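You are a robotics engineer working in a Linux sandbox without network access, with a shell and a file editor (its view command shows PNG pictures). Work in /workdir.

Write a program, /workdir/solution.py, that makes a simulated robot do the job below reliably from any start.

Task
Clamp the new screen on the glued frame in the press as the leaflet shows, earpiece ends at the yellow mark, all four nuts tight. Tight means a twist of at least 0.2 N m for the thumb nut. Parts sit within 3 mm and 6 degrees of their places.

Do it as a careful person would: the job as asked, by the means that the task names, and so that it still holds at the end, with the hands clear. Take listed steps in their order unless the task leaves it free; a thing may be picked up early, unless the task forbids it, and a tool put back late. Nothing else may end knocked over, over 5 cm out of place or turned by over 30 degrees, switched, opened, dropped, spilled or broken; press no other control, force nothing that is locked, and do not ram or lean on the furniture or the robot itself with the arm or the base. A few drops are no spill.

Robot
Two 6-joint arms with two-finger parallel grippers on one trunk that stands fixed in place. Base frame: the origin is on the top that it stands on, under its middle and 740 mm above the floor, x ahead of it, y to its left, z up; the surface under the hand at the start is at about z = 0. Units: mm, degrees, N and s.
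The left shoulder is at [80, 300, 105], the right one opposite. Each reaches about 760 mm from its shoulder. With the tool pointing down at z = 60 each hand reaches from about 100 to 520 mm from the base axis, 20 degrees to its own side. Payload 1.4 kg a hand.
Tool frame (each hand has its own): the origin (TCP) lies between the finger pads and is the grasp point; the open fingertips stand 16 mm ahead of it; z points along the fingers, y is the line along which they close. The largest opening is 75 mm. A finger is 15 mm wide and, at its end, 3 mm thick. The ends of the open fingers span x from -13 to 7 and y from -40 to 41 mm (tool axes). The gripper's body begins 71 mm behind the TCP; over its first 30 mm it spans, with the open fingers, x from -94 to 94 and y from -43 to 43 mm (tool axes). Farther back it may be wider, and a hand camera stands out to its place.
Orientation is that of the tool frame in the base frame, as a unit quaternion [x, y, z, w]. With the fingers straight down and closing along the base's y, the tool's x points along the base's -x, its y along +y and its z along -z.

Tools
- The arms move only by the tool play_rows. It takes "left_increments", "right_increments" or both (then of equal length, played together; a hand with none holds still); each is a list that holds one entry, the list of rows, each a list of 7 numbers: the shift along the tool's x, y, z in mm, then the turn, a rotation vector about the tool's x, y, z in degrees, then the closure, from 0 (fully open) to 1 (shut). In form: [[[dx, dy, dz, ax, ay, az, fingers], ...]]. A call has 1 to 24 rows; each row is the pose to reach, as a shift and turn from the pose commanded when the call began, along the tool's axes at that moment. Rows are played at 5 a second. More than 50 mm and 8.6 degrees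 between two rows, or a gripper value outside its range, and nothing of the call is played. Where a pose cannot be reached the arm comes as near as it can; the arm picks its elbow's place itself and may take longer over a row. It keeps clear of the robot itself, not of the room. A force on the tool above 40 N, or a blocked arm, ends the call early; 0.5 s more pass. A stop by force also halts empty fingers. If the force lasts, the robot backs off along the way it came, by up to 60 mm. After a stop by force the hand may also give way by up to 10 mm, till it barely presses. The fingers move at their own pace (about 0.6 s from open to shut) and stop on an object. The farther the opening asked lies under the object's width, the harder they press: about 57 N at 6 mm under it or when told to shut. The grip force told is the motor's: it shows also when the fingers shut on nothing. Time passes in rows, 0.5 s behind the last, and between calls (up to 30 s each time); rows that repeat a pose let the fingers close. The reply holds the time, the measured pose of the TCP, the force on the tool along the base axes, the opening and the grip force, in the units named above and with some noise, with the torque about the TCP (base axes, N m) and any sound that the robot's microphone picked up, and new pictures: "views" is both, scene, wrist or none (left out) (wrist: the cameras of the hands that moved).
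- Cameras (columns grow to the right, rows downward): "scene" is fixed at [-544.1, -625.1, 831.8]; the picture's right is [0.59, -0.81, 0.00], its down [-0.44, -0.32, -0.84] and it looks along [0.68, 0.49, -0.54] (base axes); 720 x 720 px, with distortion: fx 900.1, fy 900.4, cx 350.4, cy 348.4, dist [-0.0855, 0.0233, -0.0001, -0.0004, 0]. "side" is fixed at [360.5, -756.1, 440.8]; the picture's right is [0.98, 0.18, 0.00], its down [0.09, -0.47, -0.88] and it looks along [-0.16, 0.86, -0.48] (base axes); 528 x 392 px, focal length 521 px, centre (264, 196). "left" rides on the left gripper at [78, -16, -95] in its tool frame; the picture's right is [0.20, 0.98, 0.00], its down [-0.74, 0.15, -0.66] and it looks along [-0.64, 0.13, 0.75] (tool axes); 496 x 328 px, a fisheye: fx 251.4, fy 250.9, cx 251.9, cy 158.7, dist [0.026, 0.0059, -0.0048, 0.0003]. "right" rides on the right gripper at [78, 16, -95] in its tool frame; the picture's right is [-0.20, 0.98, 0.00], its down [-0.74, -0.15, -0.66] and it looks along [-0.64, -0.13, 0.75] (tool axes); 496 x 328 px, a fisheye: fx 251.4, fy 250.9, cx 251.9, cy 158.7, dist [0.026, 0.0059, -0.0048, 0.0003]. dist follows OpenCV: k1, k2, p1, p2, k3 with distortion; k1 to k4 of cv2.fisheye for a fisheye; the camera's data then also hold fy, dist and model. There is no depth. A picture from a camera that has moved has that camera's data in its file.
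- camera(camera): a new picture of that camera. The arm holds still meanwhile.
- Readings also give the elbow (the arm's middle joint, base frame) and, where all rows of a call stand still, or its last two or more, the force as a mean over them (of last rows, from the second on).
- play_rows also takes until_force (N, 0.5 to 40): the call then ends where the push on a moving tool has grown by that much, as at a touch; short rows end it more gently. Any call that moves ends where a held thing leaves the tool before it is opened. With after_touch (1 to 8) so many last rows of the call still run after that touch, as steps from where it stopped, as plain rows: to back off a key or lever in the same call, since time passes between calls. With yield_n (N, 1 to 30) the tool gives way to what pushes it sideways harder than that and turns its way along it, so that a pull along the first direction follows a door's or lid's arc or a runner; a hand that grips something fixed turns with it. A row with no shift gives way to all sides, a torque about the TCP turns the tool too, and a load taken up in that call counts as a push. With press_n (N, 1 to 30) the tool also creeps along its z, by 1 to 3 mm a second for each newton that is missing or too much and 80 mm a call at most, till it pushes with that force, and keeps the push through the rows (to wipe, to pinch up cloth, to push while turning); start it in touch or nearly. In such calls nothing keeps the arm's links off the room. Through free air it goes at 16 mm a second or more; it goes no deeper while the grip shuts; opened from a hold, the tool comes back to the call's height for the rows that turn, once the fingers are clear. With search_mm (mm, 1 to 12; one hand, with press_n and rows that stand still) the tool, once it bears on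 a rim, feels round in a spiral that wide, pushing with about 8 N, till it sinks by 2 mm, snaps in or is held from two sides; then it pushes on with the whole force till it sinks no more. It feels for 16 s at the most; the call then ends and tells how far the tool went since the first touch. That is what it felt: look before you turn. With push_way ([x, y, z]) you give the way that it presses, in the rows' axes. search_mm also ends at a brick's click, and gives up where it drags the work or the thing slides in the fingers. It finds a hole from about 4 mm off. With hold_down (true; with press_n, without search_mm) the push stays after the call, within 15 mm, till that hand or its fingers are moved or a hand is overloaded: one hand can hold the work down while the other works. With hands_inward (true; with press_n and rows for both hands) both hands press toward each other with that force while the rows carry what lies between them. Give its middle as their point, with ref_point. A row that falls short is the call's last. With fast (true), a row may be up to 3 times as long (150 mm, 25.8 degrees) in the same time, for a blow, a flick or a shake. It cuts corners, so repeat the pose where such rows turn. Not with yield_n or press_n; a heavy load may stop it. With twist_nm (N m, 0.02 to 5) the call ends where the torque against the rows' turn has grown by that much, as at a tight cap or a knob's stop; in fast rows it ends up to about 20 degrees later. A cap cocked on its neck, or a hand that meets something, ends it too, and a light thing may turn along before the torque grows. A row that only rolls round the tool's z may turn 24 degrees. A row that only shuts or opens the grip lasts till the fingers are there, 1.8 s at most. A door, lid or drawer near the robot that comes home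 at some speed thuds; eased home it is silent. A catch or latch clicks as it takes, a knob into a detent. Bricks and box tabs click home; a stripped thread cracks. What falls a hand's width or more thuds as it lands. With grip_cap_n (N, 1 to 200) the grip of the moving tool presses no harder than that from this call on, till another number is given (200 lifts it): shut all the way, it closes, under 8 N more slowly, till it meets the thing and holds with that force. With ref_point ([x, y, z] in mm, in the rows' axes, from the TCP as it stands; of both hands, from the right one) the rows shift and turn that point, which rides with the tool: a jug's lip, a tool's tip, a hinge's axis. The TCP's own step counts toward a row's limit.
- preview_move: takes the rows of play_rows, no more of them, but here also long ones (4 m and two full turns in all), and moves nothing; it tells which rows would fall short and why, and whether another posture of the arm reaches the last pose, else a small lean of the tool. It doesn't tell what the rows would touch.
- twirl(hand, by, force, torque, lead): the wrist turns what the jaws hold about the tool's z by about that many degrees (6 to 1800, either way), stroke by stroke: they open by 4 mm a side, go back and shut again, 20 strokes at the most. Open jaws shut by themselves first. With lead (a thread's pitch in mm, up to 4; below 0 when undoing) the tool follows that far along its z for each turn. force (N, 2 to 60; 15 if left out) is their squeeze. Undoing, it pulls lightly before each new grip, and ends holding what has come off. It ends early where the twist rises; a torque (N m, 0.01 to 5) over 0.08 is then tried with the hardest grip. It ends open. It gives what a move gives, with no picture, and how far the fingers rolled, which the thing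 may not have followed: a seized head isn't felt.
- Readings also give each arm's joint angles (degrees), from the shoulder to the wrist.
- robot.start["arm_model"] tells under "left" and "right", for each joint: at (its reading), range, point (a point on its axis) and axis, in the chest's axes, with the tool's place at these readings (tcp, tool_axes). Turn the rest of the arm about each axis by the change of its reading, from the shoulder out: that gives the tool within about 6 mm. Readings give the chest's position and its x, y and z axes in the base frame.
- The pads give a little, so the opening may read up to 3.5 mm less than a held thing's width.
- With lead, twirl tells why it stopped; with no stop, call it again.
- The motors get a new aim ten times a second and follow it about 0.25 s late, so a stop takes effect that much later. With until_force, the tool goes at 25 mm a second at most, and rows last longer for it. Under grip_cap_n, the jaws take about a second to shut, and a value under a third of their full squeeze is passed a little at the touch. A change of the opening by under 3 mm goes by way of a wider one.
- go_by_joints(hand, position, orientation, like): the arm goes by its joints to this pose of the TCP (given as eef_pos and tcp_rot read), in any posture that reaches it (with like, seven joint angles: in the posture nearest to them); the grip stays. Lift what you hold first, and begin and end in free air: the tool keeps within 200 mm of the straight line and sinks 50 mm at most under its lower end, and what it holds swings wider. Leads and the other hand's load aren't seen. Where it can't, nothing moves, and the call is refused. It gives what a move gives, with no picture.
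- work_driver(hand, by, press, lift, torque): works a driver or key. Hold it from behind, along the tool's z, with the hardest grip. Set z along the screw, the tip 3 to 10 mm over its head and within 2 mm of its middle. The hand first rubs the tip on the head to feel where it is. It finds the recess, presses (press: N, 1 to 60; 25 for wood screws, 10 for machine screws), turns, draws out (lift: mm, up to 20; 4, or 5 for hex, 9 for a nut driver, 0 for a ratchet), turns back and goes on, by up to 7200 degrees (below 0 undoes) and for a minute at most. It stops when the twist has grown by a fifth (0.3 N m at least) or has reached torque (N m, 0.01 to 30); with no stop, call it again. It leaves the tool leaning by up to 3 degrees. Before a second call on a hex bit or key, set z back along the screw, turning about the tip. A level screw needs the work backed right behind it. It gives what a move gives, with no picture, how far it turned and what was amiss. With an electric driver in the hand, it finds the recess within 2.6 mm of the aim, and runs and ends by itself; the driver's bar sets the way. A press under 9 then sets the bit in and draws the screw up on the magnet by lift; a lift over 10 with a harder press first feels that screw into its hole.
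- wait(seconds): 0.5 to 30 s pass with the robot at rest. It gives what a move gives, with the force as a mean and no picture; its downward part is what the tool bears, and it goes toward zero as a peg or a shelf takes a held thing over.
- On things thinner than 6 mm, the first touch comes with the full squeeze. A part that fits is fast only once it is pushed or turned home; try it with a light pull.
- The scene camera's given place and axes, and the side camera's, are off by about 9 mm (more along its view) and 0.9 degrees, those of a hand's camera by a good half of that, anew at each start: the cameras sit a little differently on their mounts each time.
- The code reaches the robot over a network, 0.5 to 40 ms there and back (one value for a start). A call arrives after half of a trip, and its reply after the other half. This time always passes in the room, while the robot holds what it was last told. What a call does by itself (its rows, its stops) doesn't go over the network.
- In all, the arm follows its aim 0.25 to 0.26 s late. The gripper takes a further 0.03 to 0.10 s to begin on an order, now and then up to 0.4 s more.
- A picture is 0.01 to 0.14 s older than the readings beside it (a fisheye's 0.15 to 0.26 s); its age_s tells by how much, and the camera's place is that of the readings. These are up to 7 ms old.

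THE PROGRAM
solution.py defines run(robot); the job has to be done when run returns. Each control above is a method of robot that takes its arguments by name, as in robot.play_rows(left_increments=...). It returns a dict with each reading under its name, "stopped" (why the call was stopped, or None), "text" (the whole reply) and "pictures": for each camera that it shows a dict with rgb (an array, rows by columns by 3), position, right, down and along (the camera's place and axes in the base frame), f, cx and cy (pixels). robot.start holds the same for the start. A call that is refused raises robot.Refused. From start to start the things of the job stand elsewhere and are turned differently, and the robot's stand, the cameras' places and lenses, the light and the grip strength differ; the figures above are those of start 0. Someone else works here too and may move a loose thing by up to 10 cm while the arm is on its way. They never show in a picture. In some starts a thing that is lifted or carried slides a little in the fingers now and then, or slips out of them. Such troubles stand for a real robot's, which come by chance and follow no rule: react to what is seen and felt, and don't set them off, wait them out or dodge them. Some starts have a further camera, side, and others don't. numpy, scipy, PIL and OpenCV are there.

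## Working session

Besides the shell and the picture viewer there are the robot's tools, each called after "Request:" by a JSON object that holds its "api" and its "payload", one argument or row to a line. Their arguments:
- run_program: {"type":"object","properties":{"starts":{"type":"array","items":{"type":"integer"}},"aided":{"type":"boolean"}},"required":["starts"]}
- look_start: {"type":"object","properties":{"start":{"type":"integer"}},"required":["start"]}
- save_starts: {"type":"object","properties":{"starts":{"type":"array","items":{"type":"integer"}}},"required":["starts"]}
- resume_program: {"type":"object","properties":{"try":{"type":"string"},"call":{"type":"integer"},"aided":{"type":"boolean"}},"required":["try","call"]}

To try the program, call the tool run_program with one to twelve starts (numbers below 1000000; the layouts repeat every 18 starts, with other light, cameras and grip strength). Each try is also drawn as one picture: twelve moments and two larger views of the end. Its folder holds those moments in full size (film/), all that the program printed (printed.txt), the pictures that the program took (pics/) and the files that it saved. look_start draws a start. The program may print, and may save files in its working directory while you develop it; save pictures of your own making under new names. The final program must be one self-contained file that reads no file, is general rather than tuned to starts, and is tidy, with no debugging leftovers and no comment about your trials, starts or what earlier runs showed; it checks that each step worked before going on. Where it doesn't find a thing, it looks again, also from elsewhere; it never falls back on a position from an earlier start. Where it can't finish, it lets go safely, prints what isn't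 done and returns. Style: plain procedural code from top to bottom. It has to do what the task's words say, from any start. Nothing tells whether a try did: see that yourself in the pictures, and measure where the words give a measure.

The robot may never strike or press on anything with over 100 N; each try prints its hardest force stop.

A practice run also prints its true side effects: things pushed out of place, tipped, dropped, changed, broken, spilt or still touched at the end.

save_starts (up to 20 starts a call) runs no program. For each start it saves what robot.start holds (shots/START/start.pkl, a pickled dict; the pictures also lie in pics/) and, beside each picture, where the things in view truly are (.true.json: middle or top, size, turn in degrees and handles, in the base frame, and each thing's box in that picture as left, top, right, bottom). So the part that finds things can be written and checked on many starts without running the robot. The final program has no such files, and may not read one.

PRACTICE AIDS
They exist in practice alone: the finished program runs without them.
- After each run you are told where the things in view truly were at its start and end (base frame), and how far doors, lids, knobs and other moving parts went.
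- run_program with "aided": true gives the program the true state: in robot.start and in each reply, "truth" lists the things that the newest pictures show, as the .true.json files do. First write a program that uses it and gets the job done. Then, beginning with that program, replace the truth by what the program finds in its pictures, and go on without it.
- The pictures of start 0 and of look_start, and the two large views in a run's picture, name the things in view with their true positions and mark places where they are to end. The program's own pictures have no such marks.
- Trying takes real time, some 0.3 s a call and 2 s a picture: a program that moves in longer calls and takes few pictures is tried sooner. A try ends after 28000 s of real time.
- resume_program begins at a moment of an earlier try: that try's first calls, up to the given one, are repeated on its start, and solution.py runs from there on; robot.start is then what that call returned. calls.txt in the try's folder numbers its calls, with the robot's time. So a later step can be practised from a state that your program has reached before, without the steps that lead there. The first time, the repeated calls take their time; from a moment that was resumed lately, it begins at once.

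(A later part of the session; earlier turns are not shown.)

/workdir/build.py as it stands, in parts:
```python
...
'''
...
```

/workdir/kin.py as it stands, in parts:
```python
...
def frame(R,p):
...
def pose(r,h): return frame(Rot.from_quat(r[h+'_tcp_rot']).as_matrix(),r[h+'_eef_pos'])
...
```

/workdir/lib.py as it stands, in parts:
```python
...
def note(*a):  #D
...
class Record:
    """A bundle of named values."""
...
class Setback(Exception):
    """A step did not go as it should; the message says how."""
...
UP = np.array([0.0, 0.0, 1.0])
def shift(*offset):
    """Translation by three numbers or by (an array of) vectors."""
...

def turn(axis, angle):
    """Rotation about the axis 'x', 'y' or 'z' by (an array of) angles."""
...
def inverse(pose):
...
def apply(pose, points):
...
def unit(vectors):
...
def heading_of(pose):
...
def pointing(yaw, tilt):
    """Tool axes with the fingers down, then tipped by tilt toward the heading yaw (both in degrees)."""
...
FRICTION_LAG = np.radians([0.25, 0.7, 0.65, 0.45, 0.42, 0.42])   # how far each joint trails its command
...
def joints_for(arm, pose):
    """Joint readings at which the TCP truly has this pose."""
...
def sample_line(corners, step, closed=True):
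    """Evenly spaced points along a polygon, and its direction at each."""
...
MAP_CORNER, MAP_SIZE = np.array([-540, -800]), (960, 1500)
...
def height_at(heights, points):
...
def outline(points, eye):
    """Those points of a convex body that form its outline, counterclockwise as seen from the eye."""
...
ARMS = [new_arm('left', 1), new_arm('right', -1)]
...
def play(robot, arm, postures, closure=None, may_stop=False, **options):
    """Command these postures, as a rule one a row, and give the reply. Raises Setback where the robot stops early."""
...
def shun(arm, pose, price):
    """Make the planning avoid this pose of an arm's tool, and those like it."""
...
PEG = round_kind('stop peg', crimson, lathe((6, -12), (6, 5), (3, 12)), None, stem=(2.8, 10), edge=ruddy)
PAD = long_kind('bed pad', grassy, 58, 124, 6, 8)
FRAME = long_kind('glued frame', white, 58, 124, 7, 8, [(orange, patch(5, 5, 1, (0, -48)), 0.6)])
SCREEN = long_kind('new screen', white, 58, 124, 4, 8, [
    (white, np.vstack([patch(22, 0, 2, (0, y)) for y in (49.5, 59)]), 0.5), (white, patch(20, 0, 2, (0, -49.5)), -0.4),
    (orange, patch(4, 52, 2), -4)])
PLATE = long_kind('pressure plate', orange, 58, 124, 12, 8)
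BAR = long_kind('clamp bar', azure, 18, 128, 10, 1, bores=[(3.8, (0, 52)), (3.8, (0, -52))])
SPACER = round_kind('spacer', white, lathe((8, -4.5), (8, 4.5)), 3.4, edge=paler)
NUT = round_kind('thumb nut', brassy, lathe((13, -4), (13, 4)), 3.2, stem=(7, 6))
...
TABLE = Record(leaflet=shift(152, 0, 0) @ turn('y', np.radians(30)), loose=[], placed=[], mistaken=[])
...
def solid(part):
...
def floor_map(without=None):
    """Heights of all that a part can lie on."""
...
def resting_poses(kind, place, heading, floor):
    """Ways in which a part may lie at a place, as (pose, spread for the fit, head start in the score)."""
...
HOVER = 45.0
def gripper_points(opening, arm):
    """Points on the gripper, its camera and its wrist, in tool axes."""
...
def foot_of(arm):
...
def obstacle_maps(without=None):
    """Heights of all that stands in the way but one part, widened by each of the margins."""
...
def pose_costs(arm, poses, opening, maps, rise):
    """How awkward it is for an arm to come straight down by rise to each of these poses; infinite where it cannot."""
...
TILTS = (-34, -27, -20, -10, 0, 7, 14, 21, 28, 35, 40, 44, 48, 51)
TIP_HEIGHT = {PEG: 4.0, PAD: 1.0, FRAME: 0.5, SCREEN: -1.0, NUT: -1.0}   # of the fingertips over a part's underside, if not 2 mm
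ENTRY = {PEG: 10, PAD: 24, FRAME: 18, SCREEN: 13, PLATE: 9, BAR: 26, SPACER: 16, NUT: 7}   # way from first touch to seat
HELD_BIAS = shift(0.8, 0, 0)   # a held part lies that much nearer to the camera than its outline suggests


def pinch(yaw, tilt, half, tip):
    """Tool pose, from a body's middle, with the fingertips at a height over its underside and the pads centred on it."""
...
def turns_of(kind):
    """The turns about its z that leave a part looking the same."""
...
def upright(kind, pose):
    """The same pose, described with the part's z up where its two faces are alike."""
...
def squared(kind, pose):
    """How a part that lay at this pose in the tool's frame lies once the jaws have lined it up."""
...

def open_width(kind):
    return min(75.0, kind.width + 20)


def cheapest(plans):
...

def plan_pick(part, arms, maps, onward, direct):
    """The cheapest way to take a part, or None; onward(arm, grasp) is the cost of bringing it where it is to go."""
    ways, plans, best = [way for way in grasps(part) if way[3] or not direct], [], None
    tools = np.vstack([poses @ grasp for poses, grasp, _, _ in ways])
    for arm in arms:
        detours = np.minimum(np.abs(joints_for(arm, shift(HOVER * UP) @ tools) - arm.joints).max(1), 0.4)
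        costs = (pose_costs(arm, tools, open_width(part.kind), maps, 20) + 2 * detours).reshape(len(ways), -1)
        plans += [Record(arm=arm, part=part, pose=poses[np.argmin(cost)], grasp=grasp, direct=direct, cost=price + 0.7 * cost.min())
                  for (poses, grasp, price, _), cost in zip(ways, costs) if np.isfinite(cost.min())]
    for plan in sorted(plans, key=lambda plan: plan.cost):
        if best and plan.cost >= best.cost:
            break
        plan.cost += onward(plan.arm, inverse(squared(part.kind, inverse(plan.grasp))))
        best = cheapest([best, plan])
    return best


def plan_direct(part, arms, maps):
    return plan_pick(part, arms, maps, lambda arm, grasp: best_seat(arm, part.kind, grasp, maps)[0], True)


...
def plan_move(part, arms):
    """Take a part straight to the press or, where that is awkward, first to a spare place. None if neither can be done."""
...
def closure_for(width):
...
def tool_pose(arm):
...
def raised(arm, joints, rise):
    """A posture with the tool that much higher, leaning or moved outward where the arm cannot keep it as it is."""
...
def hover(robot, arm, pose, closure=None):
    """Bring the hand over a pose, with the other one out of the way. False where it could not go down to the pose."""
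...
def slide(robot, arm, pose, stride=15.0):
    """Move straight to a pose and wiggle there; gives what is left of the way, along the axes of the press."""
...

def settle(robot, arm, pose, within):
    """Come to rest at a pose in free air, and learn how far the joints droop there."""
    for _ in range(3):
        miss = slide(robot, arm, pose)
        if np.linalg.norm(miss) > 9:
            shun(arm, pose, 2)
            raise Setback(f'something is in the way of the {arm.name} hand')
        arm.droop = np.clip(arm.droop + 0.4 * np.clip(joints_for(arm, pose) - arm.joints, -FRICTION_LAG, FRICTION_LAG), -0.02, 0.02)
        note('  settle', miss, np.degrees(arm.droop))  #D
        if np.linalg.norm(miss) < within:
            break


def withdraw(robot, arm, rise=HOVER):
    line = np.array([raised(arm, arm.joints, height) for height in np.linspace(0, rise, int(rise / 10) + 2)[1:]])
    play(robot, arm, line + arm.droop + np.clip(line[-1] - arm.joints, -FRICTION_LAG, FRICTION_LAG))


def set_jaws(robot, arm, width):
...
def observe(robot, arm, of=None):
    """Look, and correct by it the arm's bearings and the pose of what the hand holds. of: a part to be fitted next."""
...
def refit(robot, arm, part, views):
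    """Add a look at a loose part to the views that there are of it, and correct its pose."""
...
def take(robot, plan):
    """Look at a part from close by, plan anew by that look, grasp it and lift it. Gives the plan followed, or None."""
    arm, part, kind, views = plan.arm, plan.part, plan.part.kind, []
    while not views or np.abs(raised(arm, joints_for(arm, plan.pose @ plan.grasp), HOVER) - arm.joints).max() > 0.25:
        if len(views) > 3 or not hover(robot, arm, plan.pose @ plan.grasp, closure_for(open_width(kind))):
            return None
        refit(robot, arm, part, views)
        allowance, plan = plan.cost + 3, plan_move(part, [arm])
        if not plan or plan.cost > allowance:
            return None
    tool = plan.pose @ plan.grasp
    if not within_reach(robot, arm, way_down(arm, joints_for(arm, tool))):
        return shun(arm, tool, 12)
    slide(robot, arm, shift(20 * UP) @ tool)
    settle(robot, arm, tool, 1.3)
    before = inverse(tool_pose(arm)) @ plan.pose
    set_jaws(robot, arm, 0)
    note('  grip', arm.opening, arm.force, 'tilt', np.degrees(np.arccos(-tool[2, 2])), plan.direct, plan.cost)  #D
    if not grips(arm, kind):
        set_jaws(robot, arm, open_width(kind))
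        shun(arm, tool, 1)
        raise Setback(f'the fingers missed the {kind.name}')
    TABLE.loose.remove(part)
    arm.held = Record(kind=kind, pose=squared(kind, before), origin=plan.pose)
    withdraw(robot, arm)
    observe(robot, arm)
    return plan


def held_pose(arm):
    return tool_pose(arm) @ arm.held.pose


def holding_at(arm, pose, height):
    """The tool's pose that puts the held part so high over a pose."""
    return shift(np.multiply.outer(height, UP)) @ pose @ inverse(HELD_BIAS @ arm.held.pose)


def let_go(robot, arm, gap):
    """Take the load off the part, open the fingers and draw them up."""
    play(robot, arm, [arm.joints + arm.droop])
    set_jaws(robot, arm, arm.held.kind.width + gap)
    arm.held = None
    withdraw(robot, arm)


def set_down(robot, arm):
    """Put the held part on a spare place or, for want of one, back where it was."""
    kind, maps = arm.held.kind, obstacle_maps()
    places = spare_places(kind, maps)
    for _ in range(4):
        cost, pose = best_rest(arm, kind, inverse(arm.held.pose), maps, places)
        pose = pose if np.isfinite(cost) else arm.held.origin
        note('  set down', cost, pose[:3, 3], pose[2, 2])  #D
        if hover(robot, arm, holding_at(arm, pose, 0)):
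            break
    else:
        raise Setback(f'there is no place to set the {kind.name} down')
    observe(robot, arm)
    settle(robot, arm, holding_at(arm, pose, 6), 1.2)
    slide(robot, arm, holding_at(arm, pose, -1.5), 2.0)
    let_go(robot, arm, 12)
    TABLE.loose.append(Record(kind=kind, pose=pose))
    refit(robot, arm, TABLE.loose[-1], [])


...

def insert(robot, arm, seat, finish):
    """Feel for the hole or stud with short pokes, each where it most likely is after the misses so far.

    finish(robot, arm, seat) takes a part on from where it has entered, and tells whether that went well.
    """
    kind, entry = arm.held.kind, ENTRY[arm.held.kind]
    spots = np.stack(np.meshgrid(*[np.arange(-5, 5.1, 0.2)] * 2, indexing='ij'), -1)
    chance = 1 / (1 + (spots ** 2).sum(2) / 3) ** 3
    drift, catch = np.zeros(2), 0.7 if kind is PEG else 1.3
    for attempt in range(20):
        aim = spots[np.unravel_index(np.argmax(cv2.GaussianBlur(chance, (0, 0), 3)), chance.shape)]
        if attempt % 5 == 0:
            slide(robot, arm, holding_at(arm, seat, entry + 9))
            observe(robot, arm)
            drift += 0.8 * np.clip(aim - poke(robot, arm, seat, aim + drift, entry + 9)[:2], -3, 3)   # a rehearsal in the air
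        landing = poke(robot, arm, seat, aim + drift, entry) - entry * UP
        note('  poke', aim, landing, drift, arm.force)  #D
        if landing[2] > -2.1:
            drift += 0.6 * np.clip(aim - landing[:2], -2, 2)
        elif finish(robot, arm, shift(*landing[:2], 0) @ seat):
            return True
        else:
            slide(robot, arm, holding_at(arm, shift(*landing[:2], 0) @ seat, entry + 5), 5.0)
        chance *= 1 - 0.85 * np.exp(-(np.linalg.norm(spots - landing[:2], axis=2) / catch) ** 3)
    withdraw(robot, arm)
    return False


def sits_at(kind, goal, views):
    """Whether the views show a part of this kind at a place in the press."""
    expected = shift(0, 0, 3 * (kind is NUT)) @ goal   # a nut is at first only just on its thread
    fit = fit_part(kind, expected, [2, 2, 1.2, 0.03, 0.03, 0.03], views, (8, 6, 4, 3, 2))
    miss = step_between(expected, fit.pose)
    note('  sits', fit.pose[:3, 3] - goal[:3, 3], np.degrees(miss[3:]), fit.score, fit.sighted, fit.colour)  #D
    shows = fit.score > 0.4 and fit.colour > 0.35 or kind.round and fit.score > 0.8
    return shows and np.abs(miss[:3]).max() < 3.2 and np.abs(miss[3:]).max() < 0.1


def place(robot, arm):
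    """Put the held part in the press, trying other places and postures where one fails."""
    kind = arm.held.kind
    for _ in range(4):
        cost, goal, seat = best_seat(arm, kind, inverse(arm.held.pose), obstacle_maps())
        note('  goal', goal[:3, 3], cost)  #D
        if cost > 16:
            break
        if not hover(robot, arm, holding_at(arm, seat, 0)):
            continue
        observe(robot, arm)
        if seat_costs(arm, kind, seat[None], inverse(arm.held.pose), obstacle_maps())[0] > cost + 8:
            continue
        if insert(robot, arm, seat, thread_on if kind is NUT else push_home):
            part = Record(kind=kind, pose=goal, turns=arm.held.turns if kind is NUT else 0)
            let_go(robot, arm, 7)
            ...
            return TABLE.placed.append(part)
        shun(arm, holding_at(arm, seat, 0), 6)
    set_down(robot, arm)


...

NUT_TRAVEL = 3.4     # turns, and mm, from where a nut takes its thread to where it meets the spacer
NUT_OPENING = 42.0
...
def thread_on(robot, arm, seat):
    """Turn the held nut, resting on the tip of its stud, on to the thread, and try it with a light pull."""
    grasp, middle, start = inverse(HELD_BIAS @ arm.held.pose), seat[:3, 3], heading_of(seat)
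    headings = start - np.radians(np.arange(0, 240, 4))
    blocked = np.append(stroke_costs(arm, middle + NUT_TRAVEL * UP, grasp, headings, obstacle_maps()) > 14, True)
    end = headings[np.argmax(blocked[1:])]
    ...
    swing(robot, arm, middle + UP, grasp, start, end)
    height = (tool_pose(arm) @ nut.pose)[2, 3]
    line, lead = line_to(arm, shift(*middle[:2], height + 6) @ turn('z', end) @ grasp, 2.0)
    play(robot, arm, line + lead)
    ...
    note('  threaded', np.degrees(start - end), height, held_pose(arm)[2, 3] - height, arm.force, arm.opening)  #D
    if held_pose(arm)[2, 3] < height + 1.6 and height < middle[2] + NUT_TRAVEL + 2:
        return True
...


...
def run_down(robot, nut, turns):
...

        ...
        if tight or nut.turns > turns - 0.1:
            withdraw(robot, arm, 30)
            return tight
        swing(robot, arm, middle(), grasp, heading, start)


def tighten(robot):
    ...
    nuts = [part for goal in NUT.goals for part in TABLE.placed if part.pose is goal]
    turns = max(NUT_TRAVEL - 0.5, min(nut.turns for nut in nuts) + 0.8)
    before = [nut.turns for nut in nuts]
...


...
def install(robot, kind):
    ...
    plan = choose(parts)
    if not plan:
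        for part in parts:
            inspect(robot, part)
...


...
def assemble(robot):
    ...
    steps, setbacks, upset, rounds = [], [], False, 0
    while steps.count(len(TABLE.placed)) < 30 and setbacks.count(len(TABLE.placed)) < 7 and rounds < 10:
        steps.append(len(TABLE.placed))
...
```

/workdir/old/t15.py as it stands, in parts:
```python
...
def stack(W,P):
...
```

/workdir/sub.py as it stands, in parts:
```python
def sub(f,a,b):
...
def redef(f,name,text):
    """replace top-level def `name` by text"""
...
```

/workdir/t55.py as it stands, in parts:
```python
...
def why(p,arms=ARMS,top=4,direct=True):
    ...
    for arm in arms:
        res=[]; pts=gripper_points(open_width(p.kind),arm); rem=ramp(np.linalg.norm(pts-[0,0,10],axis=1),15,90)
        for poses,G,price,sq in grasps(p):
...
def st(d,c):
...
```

```bash
cd /workdir && grep -n "^def \|^[A-Z_, ]* = " src/b_vision.py | cut -c1-170; sed -n '/^def raise_map/,/^def make_view/p' src/b_vision.py | head -70; cat summ.py | head -60
```

```text
7:FINGER_EDGE = np.array([[-51.48, 2.33, -35.28], [-9.16, -0.09, 12.26], [4.97, 0.23, 16.0], [5.13, 2.94, 15.88],
9:FINGER_EDGE_SKEW = np.array([[0, -0.17, 0], [1.28, 0, 1.47], [0, 0, 0], [0, 0, 0], [0.21, -0.24, 0],
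13:def pixels(view, points):
21:def rays(view, spots):
31:def on_level(view, spots, height):
37:def in_mask(mask, spots):
42:def sample_line(corners, step, closed=True):
53:def finger_edge(arm, side, opening):
57:def blank_out(view, mask, polygon, grow):
65:def make_view(arm, picture):
86:MAP_CORNER, MAP_SIZE = np.array([-540, -800]), (960, 1500)
89:def raise_map(heights, points, top=None):
99:def height_at(heights, points):
104:def widened(heights, margin):
109:def hidden(view, points):
119:def ring(radius, height, centre=(0, 0), count=36):
124:def lathe(*profile, centre=(0, 0)):
129:def oblong(half_x, half_y, height, centre=(0, 0), rounding=0.0):
137:def slab(half_x, half_y, bottom, top, centre=(0, 0), rounding=0.0):
141:def outline(points, eye):
150:def find_edges(view, spots, normals, reach, cue):
168:def fit_pose(guess, spread, views, to_camera, edges, reaches, slack=0.05, whole=False):
216:def ramp(value, low, high):
220:def bright(rgb):
224:def dark(rgb):
228:def shares(rgb):
234:def yellow(rgb):
239:def crimson(rgb):
245:def ruddy(rgb):
250:def orange(rgb):
255:def brassy(rgb):
262:def azure(rgb):
267:def grassy(rgb):
272:def white(rgb):
276:def pale(rgb):
281:def paler(rgb):
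287:MAT_TOP, RAIL_TOP, PRESS_TOP, STUD_TOP = 8.0, 15.0, 24.0, 77.0
288:MAT, PRESS, MARK = slab(135, 380, 0, MAT_TOP), oblong(68, 100, PRESS_TOP), oblong(30, 7, PRESS_TOP, (0, 89))
289:RACK = oblong(13, 117, 20, (15, -245))
290:HOLES = [(35.5, 52), (35.5, -52), (0, 68.5), (0, -68.5), (-35.5, 52), (-35.5, -52)]
291:STUDS = [(52, 38), (-52, -38), (52, -38), (-52, 38)]
294:def station_edges(view, transform):
302:def fit_station(view, tool, spread, reaches):
308:def blobs(likeness, least):
314:def spot_press(view):
327:def calibrate_mount(arm, views):
337:def new_arm(name, side):
345:def add_sight(arm, joints, fit):
353:def take_bearings(view, spread=3.0, reaches=(6, 4, 3, 2), least=25):
365:def calibrate_arm(arm, views):
def raise_map(heights, points, top=None):
    """Enter a convex body in a map."""
    hull = cv2.convexHull(np.round((points[:, :2] - MAP_CORNER)[:, ::-1] * 16).astype(np.int32))
    column, row, width, height = cv2.boundingRect(np.clip(hull // 16, 0, np.flip(MAP_SIZE) - 2))
    window = heights[row:row + height + 1, column:column + width + 1]
    layer = np.zeros_like(window)
    cv2.fillConvexPoly(layer, hull - [16 * column, 16 * row], float(points[:, 2].max() if top is None else top), shift=4)
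    np.maximum(window, layer, out=window)


def height_at(heights, points):
    cell = np.clip(np.round(points[..., :2] - MAP_CORNER).astype(int), 0, np.array(MAP_SIZE) - 1)
    return heights[cell[..., 0], cell[..., 1]]


def widened(heights, margin):
    reach = np.arange(-int(margin), int(margin) + 1)
    return cv2.dilate(heights, (np.hypot(reach, reach[:, None]) <= margin).astype(np.uint8))


def hidden(view, points):
    """Which of these points lie, for a view, behind what its map of heights holds."""
    if view.heights is None:
        return np.zeros(len(points), bool)
    along = points[:, None] + unit(view.camera[:3, 3] - points)[:, None] * np.geomspace(4, 130, 70)[:, None]
    return np.any(along[..., 2] < height_at(view.heights, along) - 0.5, 1)


# ---------------------------------------------------------------- fitting shapes to edges

def ring(radius, height, centre=(0, 0), count=36):
    angle = np.arange(count) * 2 * np.pi / count
    return np.stack([centre[0] + radius * np.cos(angle), centre[1] + radius * np.sin(angle), height + 0 * angle], 1)


def lathe(*profile, centre=(0, 0)):
    """Points of a convex body of revolution, from pairs of radius and height."""
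    return np.vstack([ring(radius, height, centre) for radius, height in profile])


def oblong(half_x, half_y, height, centre=(0, 0), rounding=0.0):
    """Corners of a level rectangle, counterclockwise."""
    angle = (np.arange(4)[:, None] + np.linspace(0, 1, 7 if rounding else 1)).ravel() * np.pi / 2
    corner = np.repeat([[1, 1], [-1, 1], [-1, -1], [1, -1]], len(angle) // 4, 0) * [half_x - rounding, half_y - rounding]
    flat = centre + corner + rounding * np.stack([np.cos(angle), np.sin(angle)], 1)
    return np.column_stack([flat, np.full(len(flat), height)])


def slab(half_x, half_y, bottom, top, centre=(0, 0), rounding=0.0):
    return np.vstack([oblong(half_x, half_y, height, centre, rounding) for height in (bottom, top)])


def outline(points, eye):
    """Those points of a convex body that form its outline, counterclockwise as seen from the eye."""
    sight = points - eye
    ahead = -UP if np.all(unit(sight)[:, 2] < -0.05) else unit(unit(sight).mean(0))
    across = unit(np.cross(ahead, np.eye(3)[np.argmin(np.abs(ahead))]))
    flat = sight @ np.stack([across, np.cross(across, ahead)], 1) / np.maximum(sight @ ahead, 1e-3)[:, None]
    return points[cv2.convexHull((1000 * flat).astype(np.float32), returnPoints=False)[:, 0]]


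def find_edges(view, spots, normals, reach, cue):
    """Along each normal, the offset and strength of the best edge where the cue is high within and low without."""
    offsets = np.arange(-reach - 3, reach + 3.1, 0.5)
    tangents = normals[:, ::-1] * [1, -1]
    profile = sum(cv2.remap(view.rgb, ((spots + aside * tangents)[:, None] + offsets[:, None] * normals[:, None])
                            .astype(np.float32), None, cv2.INTER_LINEAR, borderMode=cv2.BORDER_REPLICATE)
                  for aside in (-0.8, 0, 0.8)) / 3
    likeness = cue(profile)
    change = np.linalg.norm(profile[:, 7:-3] - profile[:, 3:-7], axis=2)
import sys,re
# compact one-line-per-attempt summary of notes.txt; -v keeps more; -q drops uneventful lines
V='-v' in sys.argv; Q='-q' in sys.argv
for d in [a for a in sys.argv[1:] if a[0]!='-']:
    print('##',d); line=''; pokes=0; out=[]
    for l in list(open(f'runs/{d}/notes.txt'))+['== end 0 t 0']:
        l=re.sub(r'\s+',' ',l.strip()).replace('[ ','[').replace(' ]',']'); l=re.sub(r'(\.\d)\d+',r'\1',l); l=re.sub(r'\.(?=[ \]])','',l)
        if pokes and not l.startswith(('poke','held','bearings')): line+=f' p{pokes}'; pokes=0
        if l.startswith('=='):
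            if line: out.append(line)
            line='c'+l.split()[2]+' t'+l.split()[4].split('.')[0]
        elif l.startswith('poke'): pokes+=1
        elif l.startswith('held'): line+=' SLID'*('SLID' in l)
        elif l.startswith(('travel','bearings','settle','screw')): pass
        elif l.startswith('preview'):
            w=' !'+('body' if 'body' in l else 'other' if 'other arm' in l else (re.findall(r'joint \d',l)+[l[-40:]])[0])
            if not line.endswith(w): line+=w
        elif l.startswith('close fit'): line+=' cf'+(l[10:].replace('(','').replace(')','') if V or 'None' in l else '')
        elif l.startswith('grip'): w=l.split(); line+=f' g{w[1]} tilt{w[-3].split(".")[0]}'
        elif l.startswith('goal'): line+=' >'+l[5:].replace(' ',',')
        elif l.startswith('pushed'): line+=' h'+l.split()[1]
        elif l.startswith('threaded'): line+=' thr'+'/'.join(l.split()[1:4])
        elif l.startswith('sits'): w=l.split(); line+=' s'+(l[5:] if V else w[-3]+'/'+w[-1])
        elif l.startswith('stop:'): line+=' TW' if 'torque grew' in l else ' STOP '+l[6:].replace('; the commanded pose is now the measured one','')[:110]
        elif l.startswith('nut '): line+=' n'+l.split()[1][0]+(l[l.index('['):] if V else '')
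        elif l.startswith('round'): line+=' '+l.replace('True','T').replace('False','-').replace(', ','')
        else: line+=' | '+re.sub(r'(?<=\d)\.\d(?=[ \d.-]*\])','',l[:110]).replace('True','D').replace('False','R').replace('stop peg','peg').replace('thumb nut','nut')
    key=lambda l:re.sub(r'^c\d+ t\d+| [\d.]+(?= !)','',l); rep=0
    for i,l in enumerate(out):
        if i and '!' in l and ' g' not in l and key(l)[:24]==key(out[i-1])[:24] and ' g' not in out[i-1]: rep+=1; continue
        if rep: print('   ... x',rep); rep=0
        if Q and re.search(r' 1.0 D [0-4]\.\d cf g\S+ tilt\d+ >\S+ p[1-6] (h\S+ |h\S+ h\S+ |thr\S+ )s0.[5-9]/(1.0|0.[5-9])$',l): continue
        print(l[:300])
    if rep: print('   ... x',rep)
```

```bash
cd /workdir && cat > t84.py <<'EOF'
from t55 import *
st('018_start10',294)
p=[p for p in TABLE.loose if p.kind is PLATE][0]
print(p.pose, np.degrees(heading_of(p.pose)))
print('base',(inverse(ARMS[1].base)@p.pose)[:3,3], [foot_of(a)[:3,3] for a in ARMS])
for q in TABLE.loose: print(q.kind.name,q.pose[:3,3],q.pose[2,2])
why(p,top=6,direct=False)
h=obstacle_maps()[0]
im=np.clip(h*4,0,255).astype(np.uint8)
for a in ARMS:
    f=foot_of(a)[:2,3]-MAP_CORNER; cv2.circle(im,(int(f[1]),int(f[0])),5,128,-1)
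cv2.imwrite('v.png',im[::-1,::-1])
EOF
python build.py && OMP_NUM_THREADS=1 timeout 300 python t84.py
```

```text
[[  -0.97   -0.07    0.21  148.09]
 [   0.07   -1.     -0.01 -294.74]
 [   0.22    0.      0.98    9.32]
 [   0.      0.      0.      1.  ]] 176.00037086661737
base [ 528.21 -362.62    9.32] [array([-319.03,  348.6 ,   -2.15]), array([-332.62, -250.9 ,   -2.94])]
pressure plate [ 148.09 -294.74    9.32] 0.9765818637006166
clamp bar [  0.05 304.82  13.  ] 1.0
clamp bar [ 89.07 371.19  13.  ] 1.0
thumb nut [-144.32 -145.74   12.31] 0.7161047858063377
spacer [ -97.74 -272.71   12.5 ] 1.0
spacer [-122.15  -30.42   12.5 ] 1.0
spacer [ -78.24 -179.03   12.5 ] 1.0
thumb nut [ -78.37 -376.35   18.  ] 1.0
thumb nut [-232.78 -215.7    10.  ] 1.0
spacer [  80.1  -438.61    4.5 ] 1.0
thumb nut [-150.81 -199.76   12.59] 0.7185501714810297
part pressure plate [ 148.09 -294.74    9.32] axis [ 0.21 -0.01  0.98] feet [array([-319.,  349.]), array([-333., -251.])]
   right Gtilt 0 tilt 2 room -0.1 gap -2.0 [-6. 38. 16.] pick inf seat 1.2 elbow [171.]
   right Gtilt 0 tilt 2 room -0.3 gap -2.0 [-6. 38. 16.] pick inf seat 1.4 elbow [171.]
   right Gtilt 0 tilt 2 room 0.1 gap -2.0 [-6. 38. 16.] pick inf seat 1.0 elbow [171.]
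   right Gtilt -10 tilt 10 room 0.1 gap -0.6 [-6. 38. 16.] pick inf seat inf elbow [171.]
   right Gtilt -10 tilt 10 room 0.7 gap -2.1 [-6. 38. 16.] pick inf seat inf elbow [171.]
   right Gtilt -10 tilt 10 room 0.1 gap -15.1 [ -98.  -56. -100.] pick inf seat inf elbow [171.]
```

View /workdir/v.png

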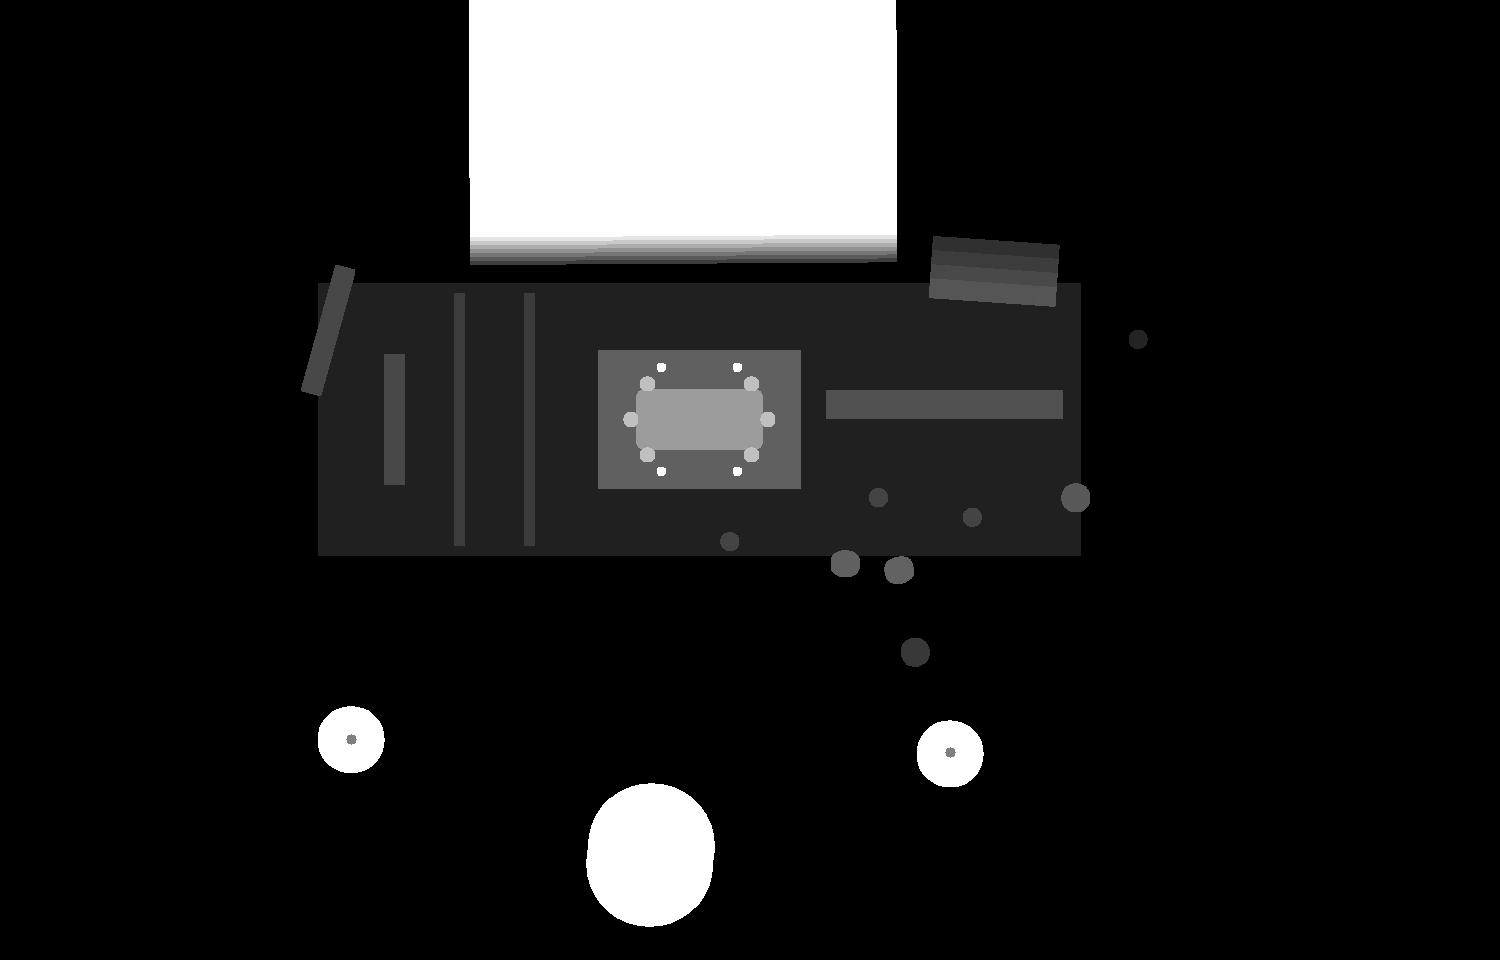

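```bash
cd /workdir && cp -r src old/src_ctx7 && cat > e1.py <<'EOF'
from sub import *
P='e_planning.py'
sub(P,"""HELD_BIAS = shift(0.8, 0, 0)   # a held part lies that much nearer to the camera than its outline suggests
""","""HELD_BIAS = {PEG: 0.8, PLATE: 1.2, SPACER: 0.5, NUT: 0.8}   # a held part is so much nearer to the camera than it looks
""")
redef(P,'grasps','''
def top_grasps(kind, pose):
    """Grasps on a part that stands on its foot or leans."""
    poses, ways = pose @ turns_of(kind), []
    offsets = (0,) if kind.round else (0, -8, 8, -16, 16, -24, 24) if kind is BAR else (0, -7, 7, -14, 14)
    rolls = (0,) if kind.round or pose[2, 2] > 0.998 else (0, -5, 5, -10, 10)
    for yaw, tilt, lift in product((0,) if kind.round else (90,) if kind.symmetric else (90, -90), TILTS, (0, 1.5, 3.5)):
        tip = TIP_HEIGHT.get(kind, 2.0) + lift
        grasp = pinch(yaw, tilt, kind.half, tip)
        ways += [(poses, turn('y', np.radians(roll)) @ shift(0, offset, 0) @ grasp,
                  ((tilt - 8) / 25) ** 2 + (offset / 18) ** 2 + 0.7 * lift + abs(roll) / 5, roll == 0)
                 for offset, roll in product(offsets, rolls)
                 if tip + kind.width / 2 * np.radians(abs(roll)) < 2 * kind.half - 2.5]
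    return ways


def side_grasps(kind, pose):
    """Grasps on a round part that leans or lies on its side: the fingers close across it and lean along its axis."""
    heading, lean, ways = np.degrees(np.arctan2(pose[1, 2], pose[0, 2])), np.arccos(pose[2, 2]), []
    level = shift(pose[:3, 3]) @ turn('z', np.radians(heading)) @ turn('y', lean)
    height = pose[2, 3] - apply(pose, kind.solid)[:, 2].min()
    # Which face is to be its top, and how near to that it is held; askew only so far that the jaws turn it back.
    holds = [(0, 0)] + [(0, 4.5)] * (kind is PEG) + [(np.pi, 0)] * (kind is SPACER)
    skews = [skew for skew in (0, -18, 18, -36, 36)
             if abs(np.sin(np.radians(skew))) * np.sin(lean) < 0.8 * kind.half / np.hypot(kind.half, kind.width / 2)]
    for (face, up), yaw, tilt, skew in product(holds, (0, 180), TILTS, skews):
        lying = level @ turn('y', face) @ turn('z', np.radians(yaw))
        tool = shift(pose[:3, 3] + up * pose[:3, 2]) @ pinch(heading + yaw + skew, tilt, height, max(1.5, height - 8))
        ways.append((lying[None], inverse(lying) @ tool, 1 + abs(skew) / 9 + up / 10 + 2 * (lean < 1), skew == 0))
    return ways


def grasps(part):
    """Ways to take a part, as (its possible poses, the tool's pose in the part's frame, a price, whether it is square).

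    A grasp that is not square to the part is only good for bringing it to a spare place.
    """
    kind, pose = part.kind, upright(part.kind, part.pose)
    ways = top_grasps(kind, pose) if pose[2, 2] > 0.5 or not kind.round else []
    return ways + side_grasps(kind, pose) if kind.round and pose[2, 2] < 0.9 else ways
''')
redef(P,'open_width','')
redef(P,'plan_pick','''
def plan_pick(part, arms, maps, onward, direct):
    """The cheapest way to take a part, or None; onward(arm, grasp) is the cost of bringing it where it is to go."""
    ways, plans, best = [way for way in grasps(part) if way[3] or not direct], [], None
    tools, ends = np.vstack([way[0] @ way[1] for way in ways]), np.cumsum([len(way[0]) for way in ways])
    for arm in arms:
        detours = np.minimum(np.abs(joints_for(arm, shift(HOVER * UP) @ tools) - arm.joints).max(1), 0.4)
        for opening, narrow in ((min(75, part.kind.width + 20), False), (part.kind.width + 10, True)):
            costs = np.split(pose_costs(arm, tools, opening, maps, 20) + 2 * detours + 3 * narrow, ends[:-1])
            plans += [Record(arm=arm, part=part, pose=poses[np.argmin(cost)], grasp=grasp, opening=opening,
                             direct=direct, cost=price + 0.7 * cost.min())
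                      for (poses, grasp, price, square), cost in zip(ways, costs)
                      if np.isfinite(cost.min()) and (square or not narrow)]
    for plan in sorted(plans, key=lambda plan: plan.cost):
        if best and plan.cost >= best.cost:
            break
        plan.cost += onward(plan.arm, inverse(squared(part.kind, inverse(plan.grasp))))
        best = cheapest([best, plan])
    return best
''')
open('src/'+P,'a').write('''

def plan_shove(part):
    """The cheapest way to push a part, with the side of the shut fingers, to where it can be taken; or None."""
    kind, maps, floor, middle, plans = part.kind, obstacle_maps(part), floor_map(), part.pose[:3, 3], []
    rim = sample_line(outline(solid(part), middle + 1e4 * UP), 3)[0]
    attitudes = np.array([turn('y', np.radians(lean)) @ pointing(yaw, tilt)
                          for lean, yaw, tilt in product((-10, 0, 10, 20), (90, -90), (-20, 0, 20, 40))])
    tips = apply(attitudes, gripper_points(0, ARMS[0])[:60])
    lowest = tips[..., 2].min(1)
    pushing = np.where(tips[..., 2:] < lowest[:, None, None] + 10, tips, np.nan)
    attitudes = shift(-np.column_stack([np.nanmax(pushing[..., 0], 1), np.nanmean(pushing[..., 1], 1), lowest])) @ attitudes
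    for angle, length in product(np.radians(np.arange(0, 360, 45 if kind.round else 90)), (25, 50, 75)):
        course = turn('z', heading_of(part.pose) + angle)
        way = course[:3, 0]
        under = height_at(maps[0], rim + np.outer(np.arange(0, length + 15, 3), way)[:, None])
        if under.max() > under[0].max():
            continue
        behind = middle + (((rim - middle) @ way).min() - 8) * way
        starts = shift(*behind[:2], height_at(maps[2], behind) + 2) @ course @ attitudes
        ends = shift((8 + length) * way) @ starts
        costs = np.array([pose_costs(arm, starts, 0, maps, 20) + pose_costs(arm, ends, 0, maps, 20) for arm in ARMS])
        side, best = np.unravel_index(np.argmin(costs), costs.shape)
        pose = resting_poses(kind, (middle + length * way)[:2], heading_of(part.pose), floor)[0][0]
        onward = np.isfinite(costs.min()) and plan_direct(Record(kind=kind, pose=pose), ARMS, maps)
        if onward:
            plans.append(Record(arm=ARMS[side], part=part, start=starts[best], way=(8 + length) * way, pose=pose,
                                cost=12 + length / 50 + costs.min() / 2 + onward.cost))
    return cheapest(plans)
''')

H='f_handling.py'
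redef(H,'settle','''
def settle(robot, arm, pose, within):
    """Come to rest at a pose in free air, and learn how far the joints droop there, with the load that they bear."""
    for _ in range(3):
        miss = slide(robot, arm, pose)
        if np.linalg.norm(miss) > (18 if arm.held else 9):
            shun(arm, pose, 2)
            raise Setback(f'something is in the way of the {arm.name} hand')
        lag = joints_for(arm, pose) - arm.joints
        if arm.held:
            arm.droop = np.clip(arm.droop + lag - 0.6 * np.clip(lag, -0.4 * FRICTION_LAG, 0.4 * FRICTION_LAG), -0.03, 0.03)
        else:
            arm.droop = np.clip(arm.droop + 0.4 * np.clip(lag, -FRICTION_LAG, FRICTION_LAG), -0.02, 0.02)
        note('  settle', miss, np.degrees(arm.droop))  #D
        if np.linalg.norm(miss) < within:
            break
''')
sub(H,"closure_for(open_width(kind))):\n            return None","closure_for(plan.opening)):\n            return None")
sub(H,"""        return shun(arm, tool, 12)
    slide(""","""        return shun(arm, tool, 12)
    arm.closure = closure_for(plan.opening)
    slide(""")
sub(H,"set_jaws(robot, arm, open_width(kind))","set_jaws(robot, arm, plan.opening)")
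sub(H,"'tilt', np.degrees(np.arccos(-tool[2, 2])), plan.direct, plan.cost)","plan.opening, 'tilt', np.degrees(np.arccos(-tool[2, 2])), plan.direct, plan.cost)")
redef(H,'held_pose','''
def shove(robot, plan):
    """Push a part along the table, and look where it has got to."""
    arm, part = plan.arm, plan.part
    if hover(robot, arm, plan.start, 0):
        refit(robot, arm, part, [])
        plan = plan_shove(part)
        if plan and plan.arm is arm and hover(robot, arm, plan.start, 0.98):
            slide(robot, arm, shift(20 * UP) @ plan.start)
            settle(robot, arm, plan.start, 1.5)
            slide(robot, arm, shift(plan.way) @ plan.start, 4.0)
            slide(robot, arm, shift(plan.way - 8 * unit(plan.way)) @ plan.start)
            withdraw(robot, arm)
            set_jaws(robot, arm, 75)
            part.pose = plan.pose
            refit(robot, arm, part, [])


def in_hand(part):
    """The pose of a held part in the tool's frame."""
    return shift(HELD_BIAS.get(part.kind, 0), 0, 0) @ part.pose


def held_pose(arm):
    return tool_pose(arm) @ in_hand(arm.held)
''')
sub(H,"inverse(HELD_BIAS @ arm.held.pose)\n","inverse(in_hand(arm.held))\n")
sub(H,"""    play(robot, arm, [arm.joints + arm.droop])
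""","""    arm.droop = np.zeros(6)
    play(robot, arm, [arm.joints])
""")
sub(H,"""    settle(robot, arm, holding_at(arm, pose, 6), 1.2)
""","""    settle(robot, arm, holding_at(arm, pose, 20), 2.0)
    settle(robot, arm, holding_at(arm, pose, 6), 1.2)
""")
redef(H,'poke','''
POKE = np.array([7, 3, 1.5, 0, -2, -4, -6])


def poke(robot, arm, seat, aim, heights):
    """Lift the held part a little and bring it down through these heights, with the joints' friction taken up before.

    The aim, the heights and the place that it gives, where the part came to rest, count from the seat.
    """
    line = joints_for(arm, holding_at(arm, shift(*aim, 0) @ seat, heights))
    lead = FRICTION_LAG * np.sign(line[-1] - line[0])
    rows = [raised(arm, arm.joints, 4) - lead, line[0] - 2 * lead, line[0] - lead, line + lead]
    play(robot, arm, np.vstack(rows) + arm.droop)
    return held_pose(arm)[:3, 3] - seat[:3, 3]


def nestle(robot, arm, seat):
    """Lower a flat part between the pegs, anew till it comes down midway, since it would else tilt them."""
    entry, drift = ENTRY[arm.held.kind], np.zeros(2)
    rest = 3.5 if arm.held.kind is SCREEN else 0.0   # there the fingertips meet the frame
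    for attempt in range(8):
        observe(robot, arm)
        for _ in range(0 if attempt else 2):   # rehearsals in the air
            drift -= 0.8 * np.clip(poke(robot, arm, seat, drift, entry + 9 + POKE)[:2], -3, 3)
            note('  rehearsed', held_pose(arm)[:3, 3] - seat[:3, 3], drift)  #D
        landing = poke(robot, arm, seat, drift, np.linspace(entry + 10, rest - 3, int(entry / 3) + 5))
        note('  poke', landing, drift, arm.force)  #D
        if np.linalg.norm(landing[:2]) < 0.6 + 0.1 * attempt and landing[2] < rest + 2.5:
            return True
        drift -= 0.6 * np.clip(landing[:2], -2, 2)
        withdraw(robot, arm, max(entry + 9 - landing[2], 5))
    return False
''')
redef(H,'insert','''
def insert(robot, arm, seat, finish):
    """Feel for the hole or stud with short pokes, each where it most likely is after the misses so far.

    finish(robot, arm, seat) takes a part on from where it has entered, and tells whether that went well.
    """
    kind, entry, lean = arm.held.kind, ENTRY[arm.held.kind], tool_pose(arm)[:2, 2]
    spots = np.stack(np.meshgrid(*[np.arange(-7, 7.1, 0.2)] * 2, indexing='ij'), -1)
    chance = 1 / (1 + ((spots - (spots @ lean)[..., None] * lean) ** 2).sum(2) / 3) ** 3   # less sure along the lean
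    drift, catch, misses = np.zeros(2), 0.7 if kind is PEG else 1.3, [-0.6]
    for attempt in range(20):
        aim = spots[np.unravel_index(np.argmax(cv2.GaussianBlur(chance, (0, 0), 3)), chance.shape)]
        if attempt % 5 == 0:
            if attempt:
                slide(robot, arm, holding_at(arm, seat, entry + 12))
            observe(robot, arm)
            drift += 0.8 * np.clip(aim - poke(robot, arm, seat, aim + drift, entry + 9 + POKE)[:2], -3, 3)   # a rehearsal
        landing = poke(robot, arm, seat, aim + drift, entry + POKE) - entry * UP
        note('  poke', aim, landing, drift, arm.force)  #D
        if landing[2] > (max(-2.1, np.median(misses) - 0.6) if kind is NUT else -2.1):
            drift += 0.6 * np.clip(aim - landing[:2], -2, 2)
        elif finish(robot, arm, shift(*landing[:2], 0) @ seat):
            return True
        else:
            slide(robot, arm, holding_at(arm, shift(*landing[:2], 0) @ seat, entry + 5), 5.0)
        misses.append(landing[2])
        chance *= 1 - 0.85 * np.exp(-(np.linalg.norm(spots - landing[:2], axis=2) / catch) ** 3)
    return False
''')
sub(H,"shift(0, 0, 3 * (kind is NUT))","shift(0, 0, 5 * (kind is NUT))")
sub(H,"""        if insert(robot, arm, seat, thread_on if kind is NUT else push_home):
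""","""        settle(robot, arm, holding_at(arm, seat, ENTRY[kind] + 14), 2.0)
        if (nestle(robot, arm, seat) if kind in (PAD, FRAME, SCREEN, PLATE)
                else insert(robot, arm, seat, thread_on if kind is NUT else push_home)):
""")
sub(H,"""        shun(arm, holding_at(arm, seat, 0), 6)
""","""        withdraw(robot, arm, 30)
        shun(arm, holding_at(arm, seat, 0), 6)
""")
N='g_nuts.py'
sub(N,"NUT_TRAVEL = 3.4 ","NUT_TRAVEL = 5.6 ")
sub(N,"inverse(HELD_BIAS @ arm.held.pose), seat","inverse(in_hand(arm.held)), seat")
sub(N,"middle + NUT_TRAVEL * UP, grasp, headings","middle + 4 * UP, grasp, headings")
sub(N,"height = (tool_pose(arm) @ nut.pose)[2, 3]","height = (tool_pose(arm) @ in_hand(nut))[2, 3]")
sub(N,"height < middle[2] + NUT_TRAVEL + 2:","height < middle[2] + NUT_TRAVEL:")
sub(N,"max(NUT_TRAVEL - 0.5, min(nut.turns for nut in nuts) + 0.8)","max(NUT_TRAVEL - 0.6, min(nut.turns for nut in nuts) + 0.6)")
J='h_job.py'
sub(J,"""    if not plan:
        TABLE.mistaken += parts""","""    push = cheapest(plan_shove(part) for part in parts) if not plan or plan.cost > 20 else None
    if push and cheapest([plan, push]) is push:
        note('shove', kind.name, push.arm.name, push.part.pose[:3, 3], push.way, push.cost)  #D
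        return shove(robot, push)
    if not plan:
        TABLE.mistaken += parts""")
sub(J,"""            arm.held = None
            set_jaws""","""            arm.held, arm.droop = None, np.zeros(6)
            set_jaws""")
sub(J,"steps.count(len(TABLE.placed)) < 30","steps.count(len(TABLE.placed)) < 40")
EOF
python e1.py && python build.py && grep -n "open_width\|HELD_BIAS" lib.py; sed -i 's/open_width(p.kind)/min(75,p.kind.width+20)/g' t55.py
cat > t84.py <<'EOF'
from t55 import *
import time
print(gripper_points(0,ARMS[0])[:60][:,2])
def near(k,xy): return min([p for p in TABLE.loose if p.kind is k],key=lambda p:np.linalg.norm(p.pose[:2,3]-xy))
for d,c,k,xy in (('018_start10',294,PLATE,(146,-296)),('018_start4',164,PEG,(-274,-320)),('018_start14',152,PEG,(-233,-261)),('018_start15',634,NUT,(-143,-370)),('018_start12',587,SPACER,(-267,-315)),('018_start0',607,NUT,(-217,-353))):
    st(d,c); p=near(k,xy); print(d,p.pose[:3,3],p.pose[:3,2])
    t=time.time(); pl=plan_move(p,ARMS); print('  PLAN',pl and (pl.arm.name,pl.cost,pl.direct,pl.opening,(pl.pose@pl.grasp)[:3,2]),time.time()-t)
    t=time.time(); pl=plan_shove(p); print('  SHOVE',pl and (pl.arm.name,pl.cost,pl.way,pl.start[:3,3],pl.start[:3,2],pl.pose[:3,3]),time.time()-t)
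EOF
OMP_NUM_THREADS=1 timeout 500 python t84.py
```

```text
1050:HELD_BIAS = {PEG: 0.8, PLATE: 1.2, SPACER: 0.5, NUT: 0.8}   # a held part is so much nearer to the camera than it looks
1489:    return shift(HELD_BIAS.get(part.kind, 0), 0, 0) @ part.pose
[16. 16. 16. 16. 16. 16. 16. 16. 16. 16. 16. 16. 12. 12. 12. 12. 12. 12. 12. 12. 12. 12. 12. 12. 12. 12. 12. 12.  7.  7.  7.  7.  7.  7.  7.  7.  7.  7.  7.  7.  7.  7.  7.  7.  1.  1.  1.  1.  1.
  1.  1.  1.  1.  1.  1.  1.  1.  1.  1.  1.]
018_start10 [ 148.09 -294.74    9.32] [ 0.21 -0.01  0.98]
  PLAN None 2.3537209033966064
  SHOVE ('right', np.float64(15.853660188757253), array([-32.92,   2.3 ,   0.  ]), array([ 187.6 , -295.36,   18.06]), array([ 0.34, -0.02, -0.94]), array([ 123.15, -292.99,   14.  ])) 0.6665678024291992
018_start4 [-274.19 -320.56   22.  ] [0. 0. 1.]
  PLAN ('left', np.float64(3.656069970341649), True, np.float64(32.0), array([-0.11, -0.56, -0.82])) 0.3004772663116455
  SHOVE ('right', np.float64(14.955595533954197), array([23.57, 23.1 ,  0.  ]), array([-284.99, -334.13,   18.28]), array([-0.12, -0.12, -0.98]), array([-256.33, -303.06,   22.  ])) 4.83589506149292
018_start14 [-233.41 -261.06   22.  ] [0. 0. 1.]
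  PLAN ('right', np.float64(17.04661864669538), True, np.float64(32.0), array([-0.34, -0.05, -0.94])) 5.4653894901275635
  SHOVE ('right', np.float64(19.91584170115637), array([ 1.58, 57.98,  0.  ]), array([-233.15, -277.49,   19.08]), array([-0.35, -0.31, -0.88]), array([-232.04, -211.08,   22.  ])) 1.671520709991455
018_start15 [-143.74 -370.5     8.81] [-0.5  -0.51  0.7 ]
  PLAN ('right', np.float64(18.98955505763158), False, np.float64(46.0), array([ 0.35,  0.27, -0.9 ])) 2.28181791305542
  SHOVE ('right', np.float64(16.099145773498424), array([-33.  ,  -0.52,   0.  ]), array([-116.13, -369.72,   27.35]), array([-0.17,  0.34, -0.93]), array([-168.73, -370.89,   10.  ])) 2.8251378536224365
018_start12 [-267.06 -315.91    4.5 ] [0. 0. 1.]
  PLAN ('right', np.float64(5.992058882573928), True, np.float64(36.0), array([-0.45,  0.  , -0.89])) 0.17255115509033203
  SHOVE ('right', np.float64(14.651541914677743), array([ 0.42, 58.  ,  0.  ]), array([-269.32, -333.58,   18.06]), array([-0.  , -0.34, -0.94]), array([-266.69, -265.91,    4.5 ])) 3.311164140701294
018_start0 [-217.18 -353.31   10.  ] [0. 0. 1.]
  PLAN ('left', np.float64(3.838508996949166), True, np.float64(46.0), array([-0.24, -0.6 , -0.77])) 0.20754098892211914
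  SHOVE ('right', np.float64(15.03694918447762), array([ 0.89, 32.99,  0.  ]), array([-218.2 , -378.37,   19.35]), array([-0.35, -0.15, -0.93]), array([-216.5 , -328.32,   10.  ])) 3.97933030128479
```

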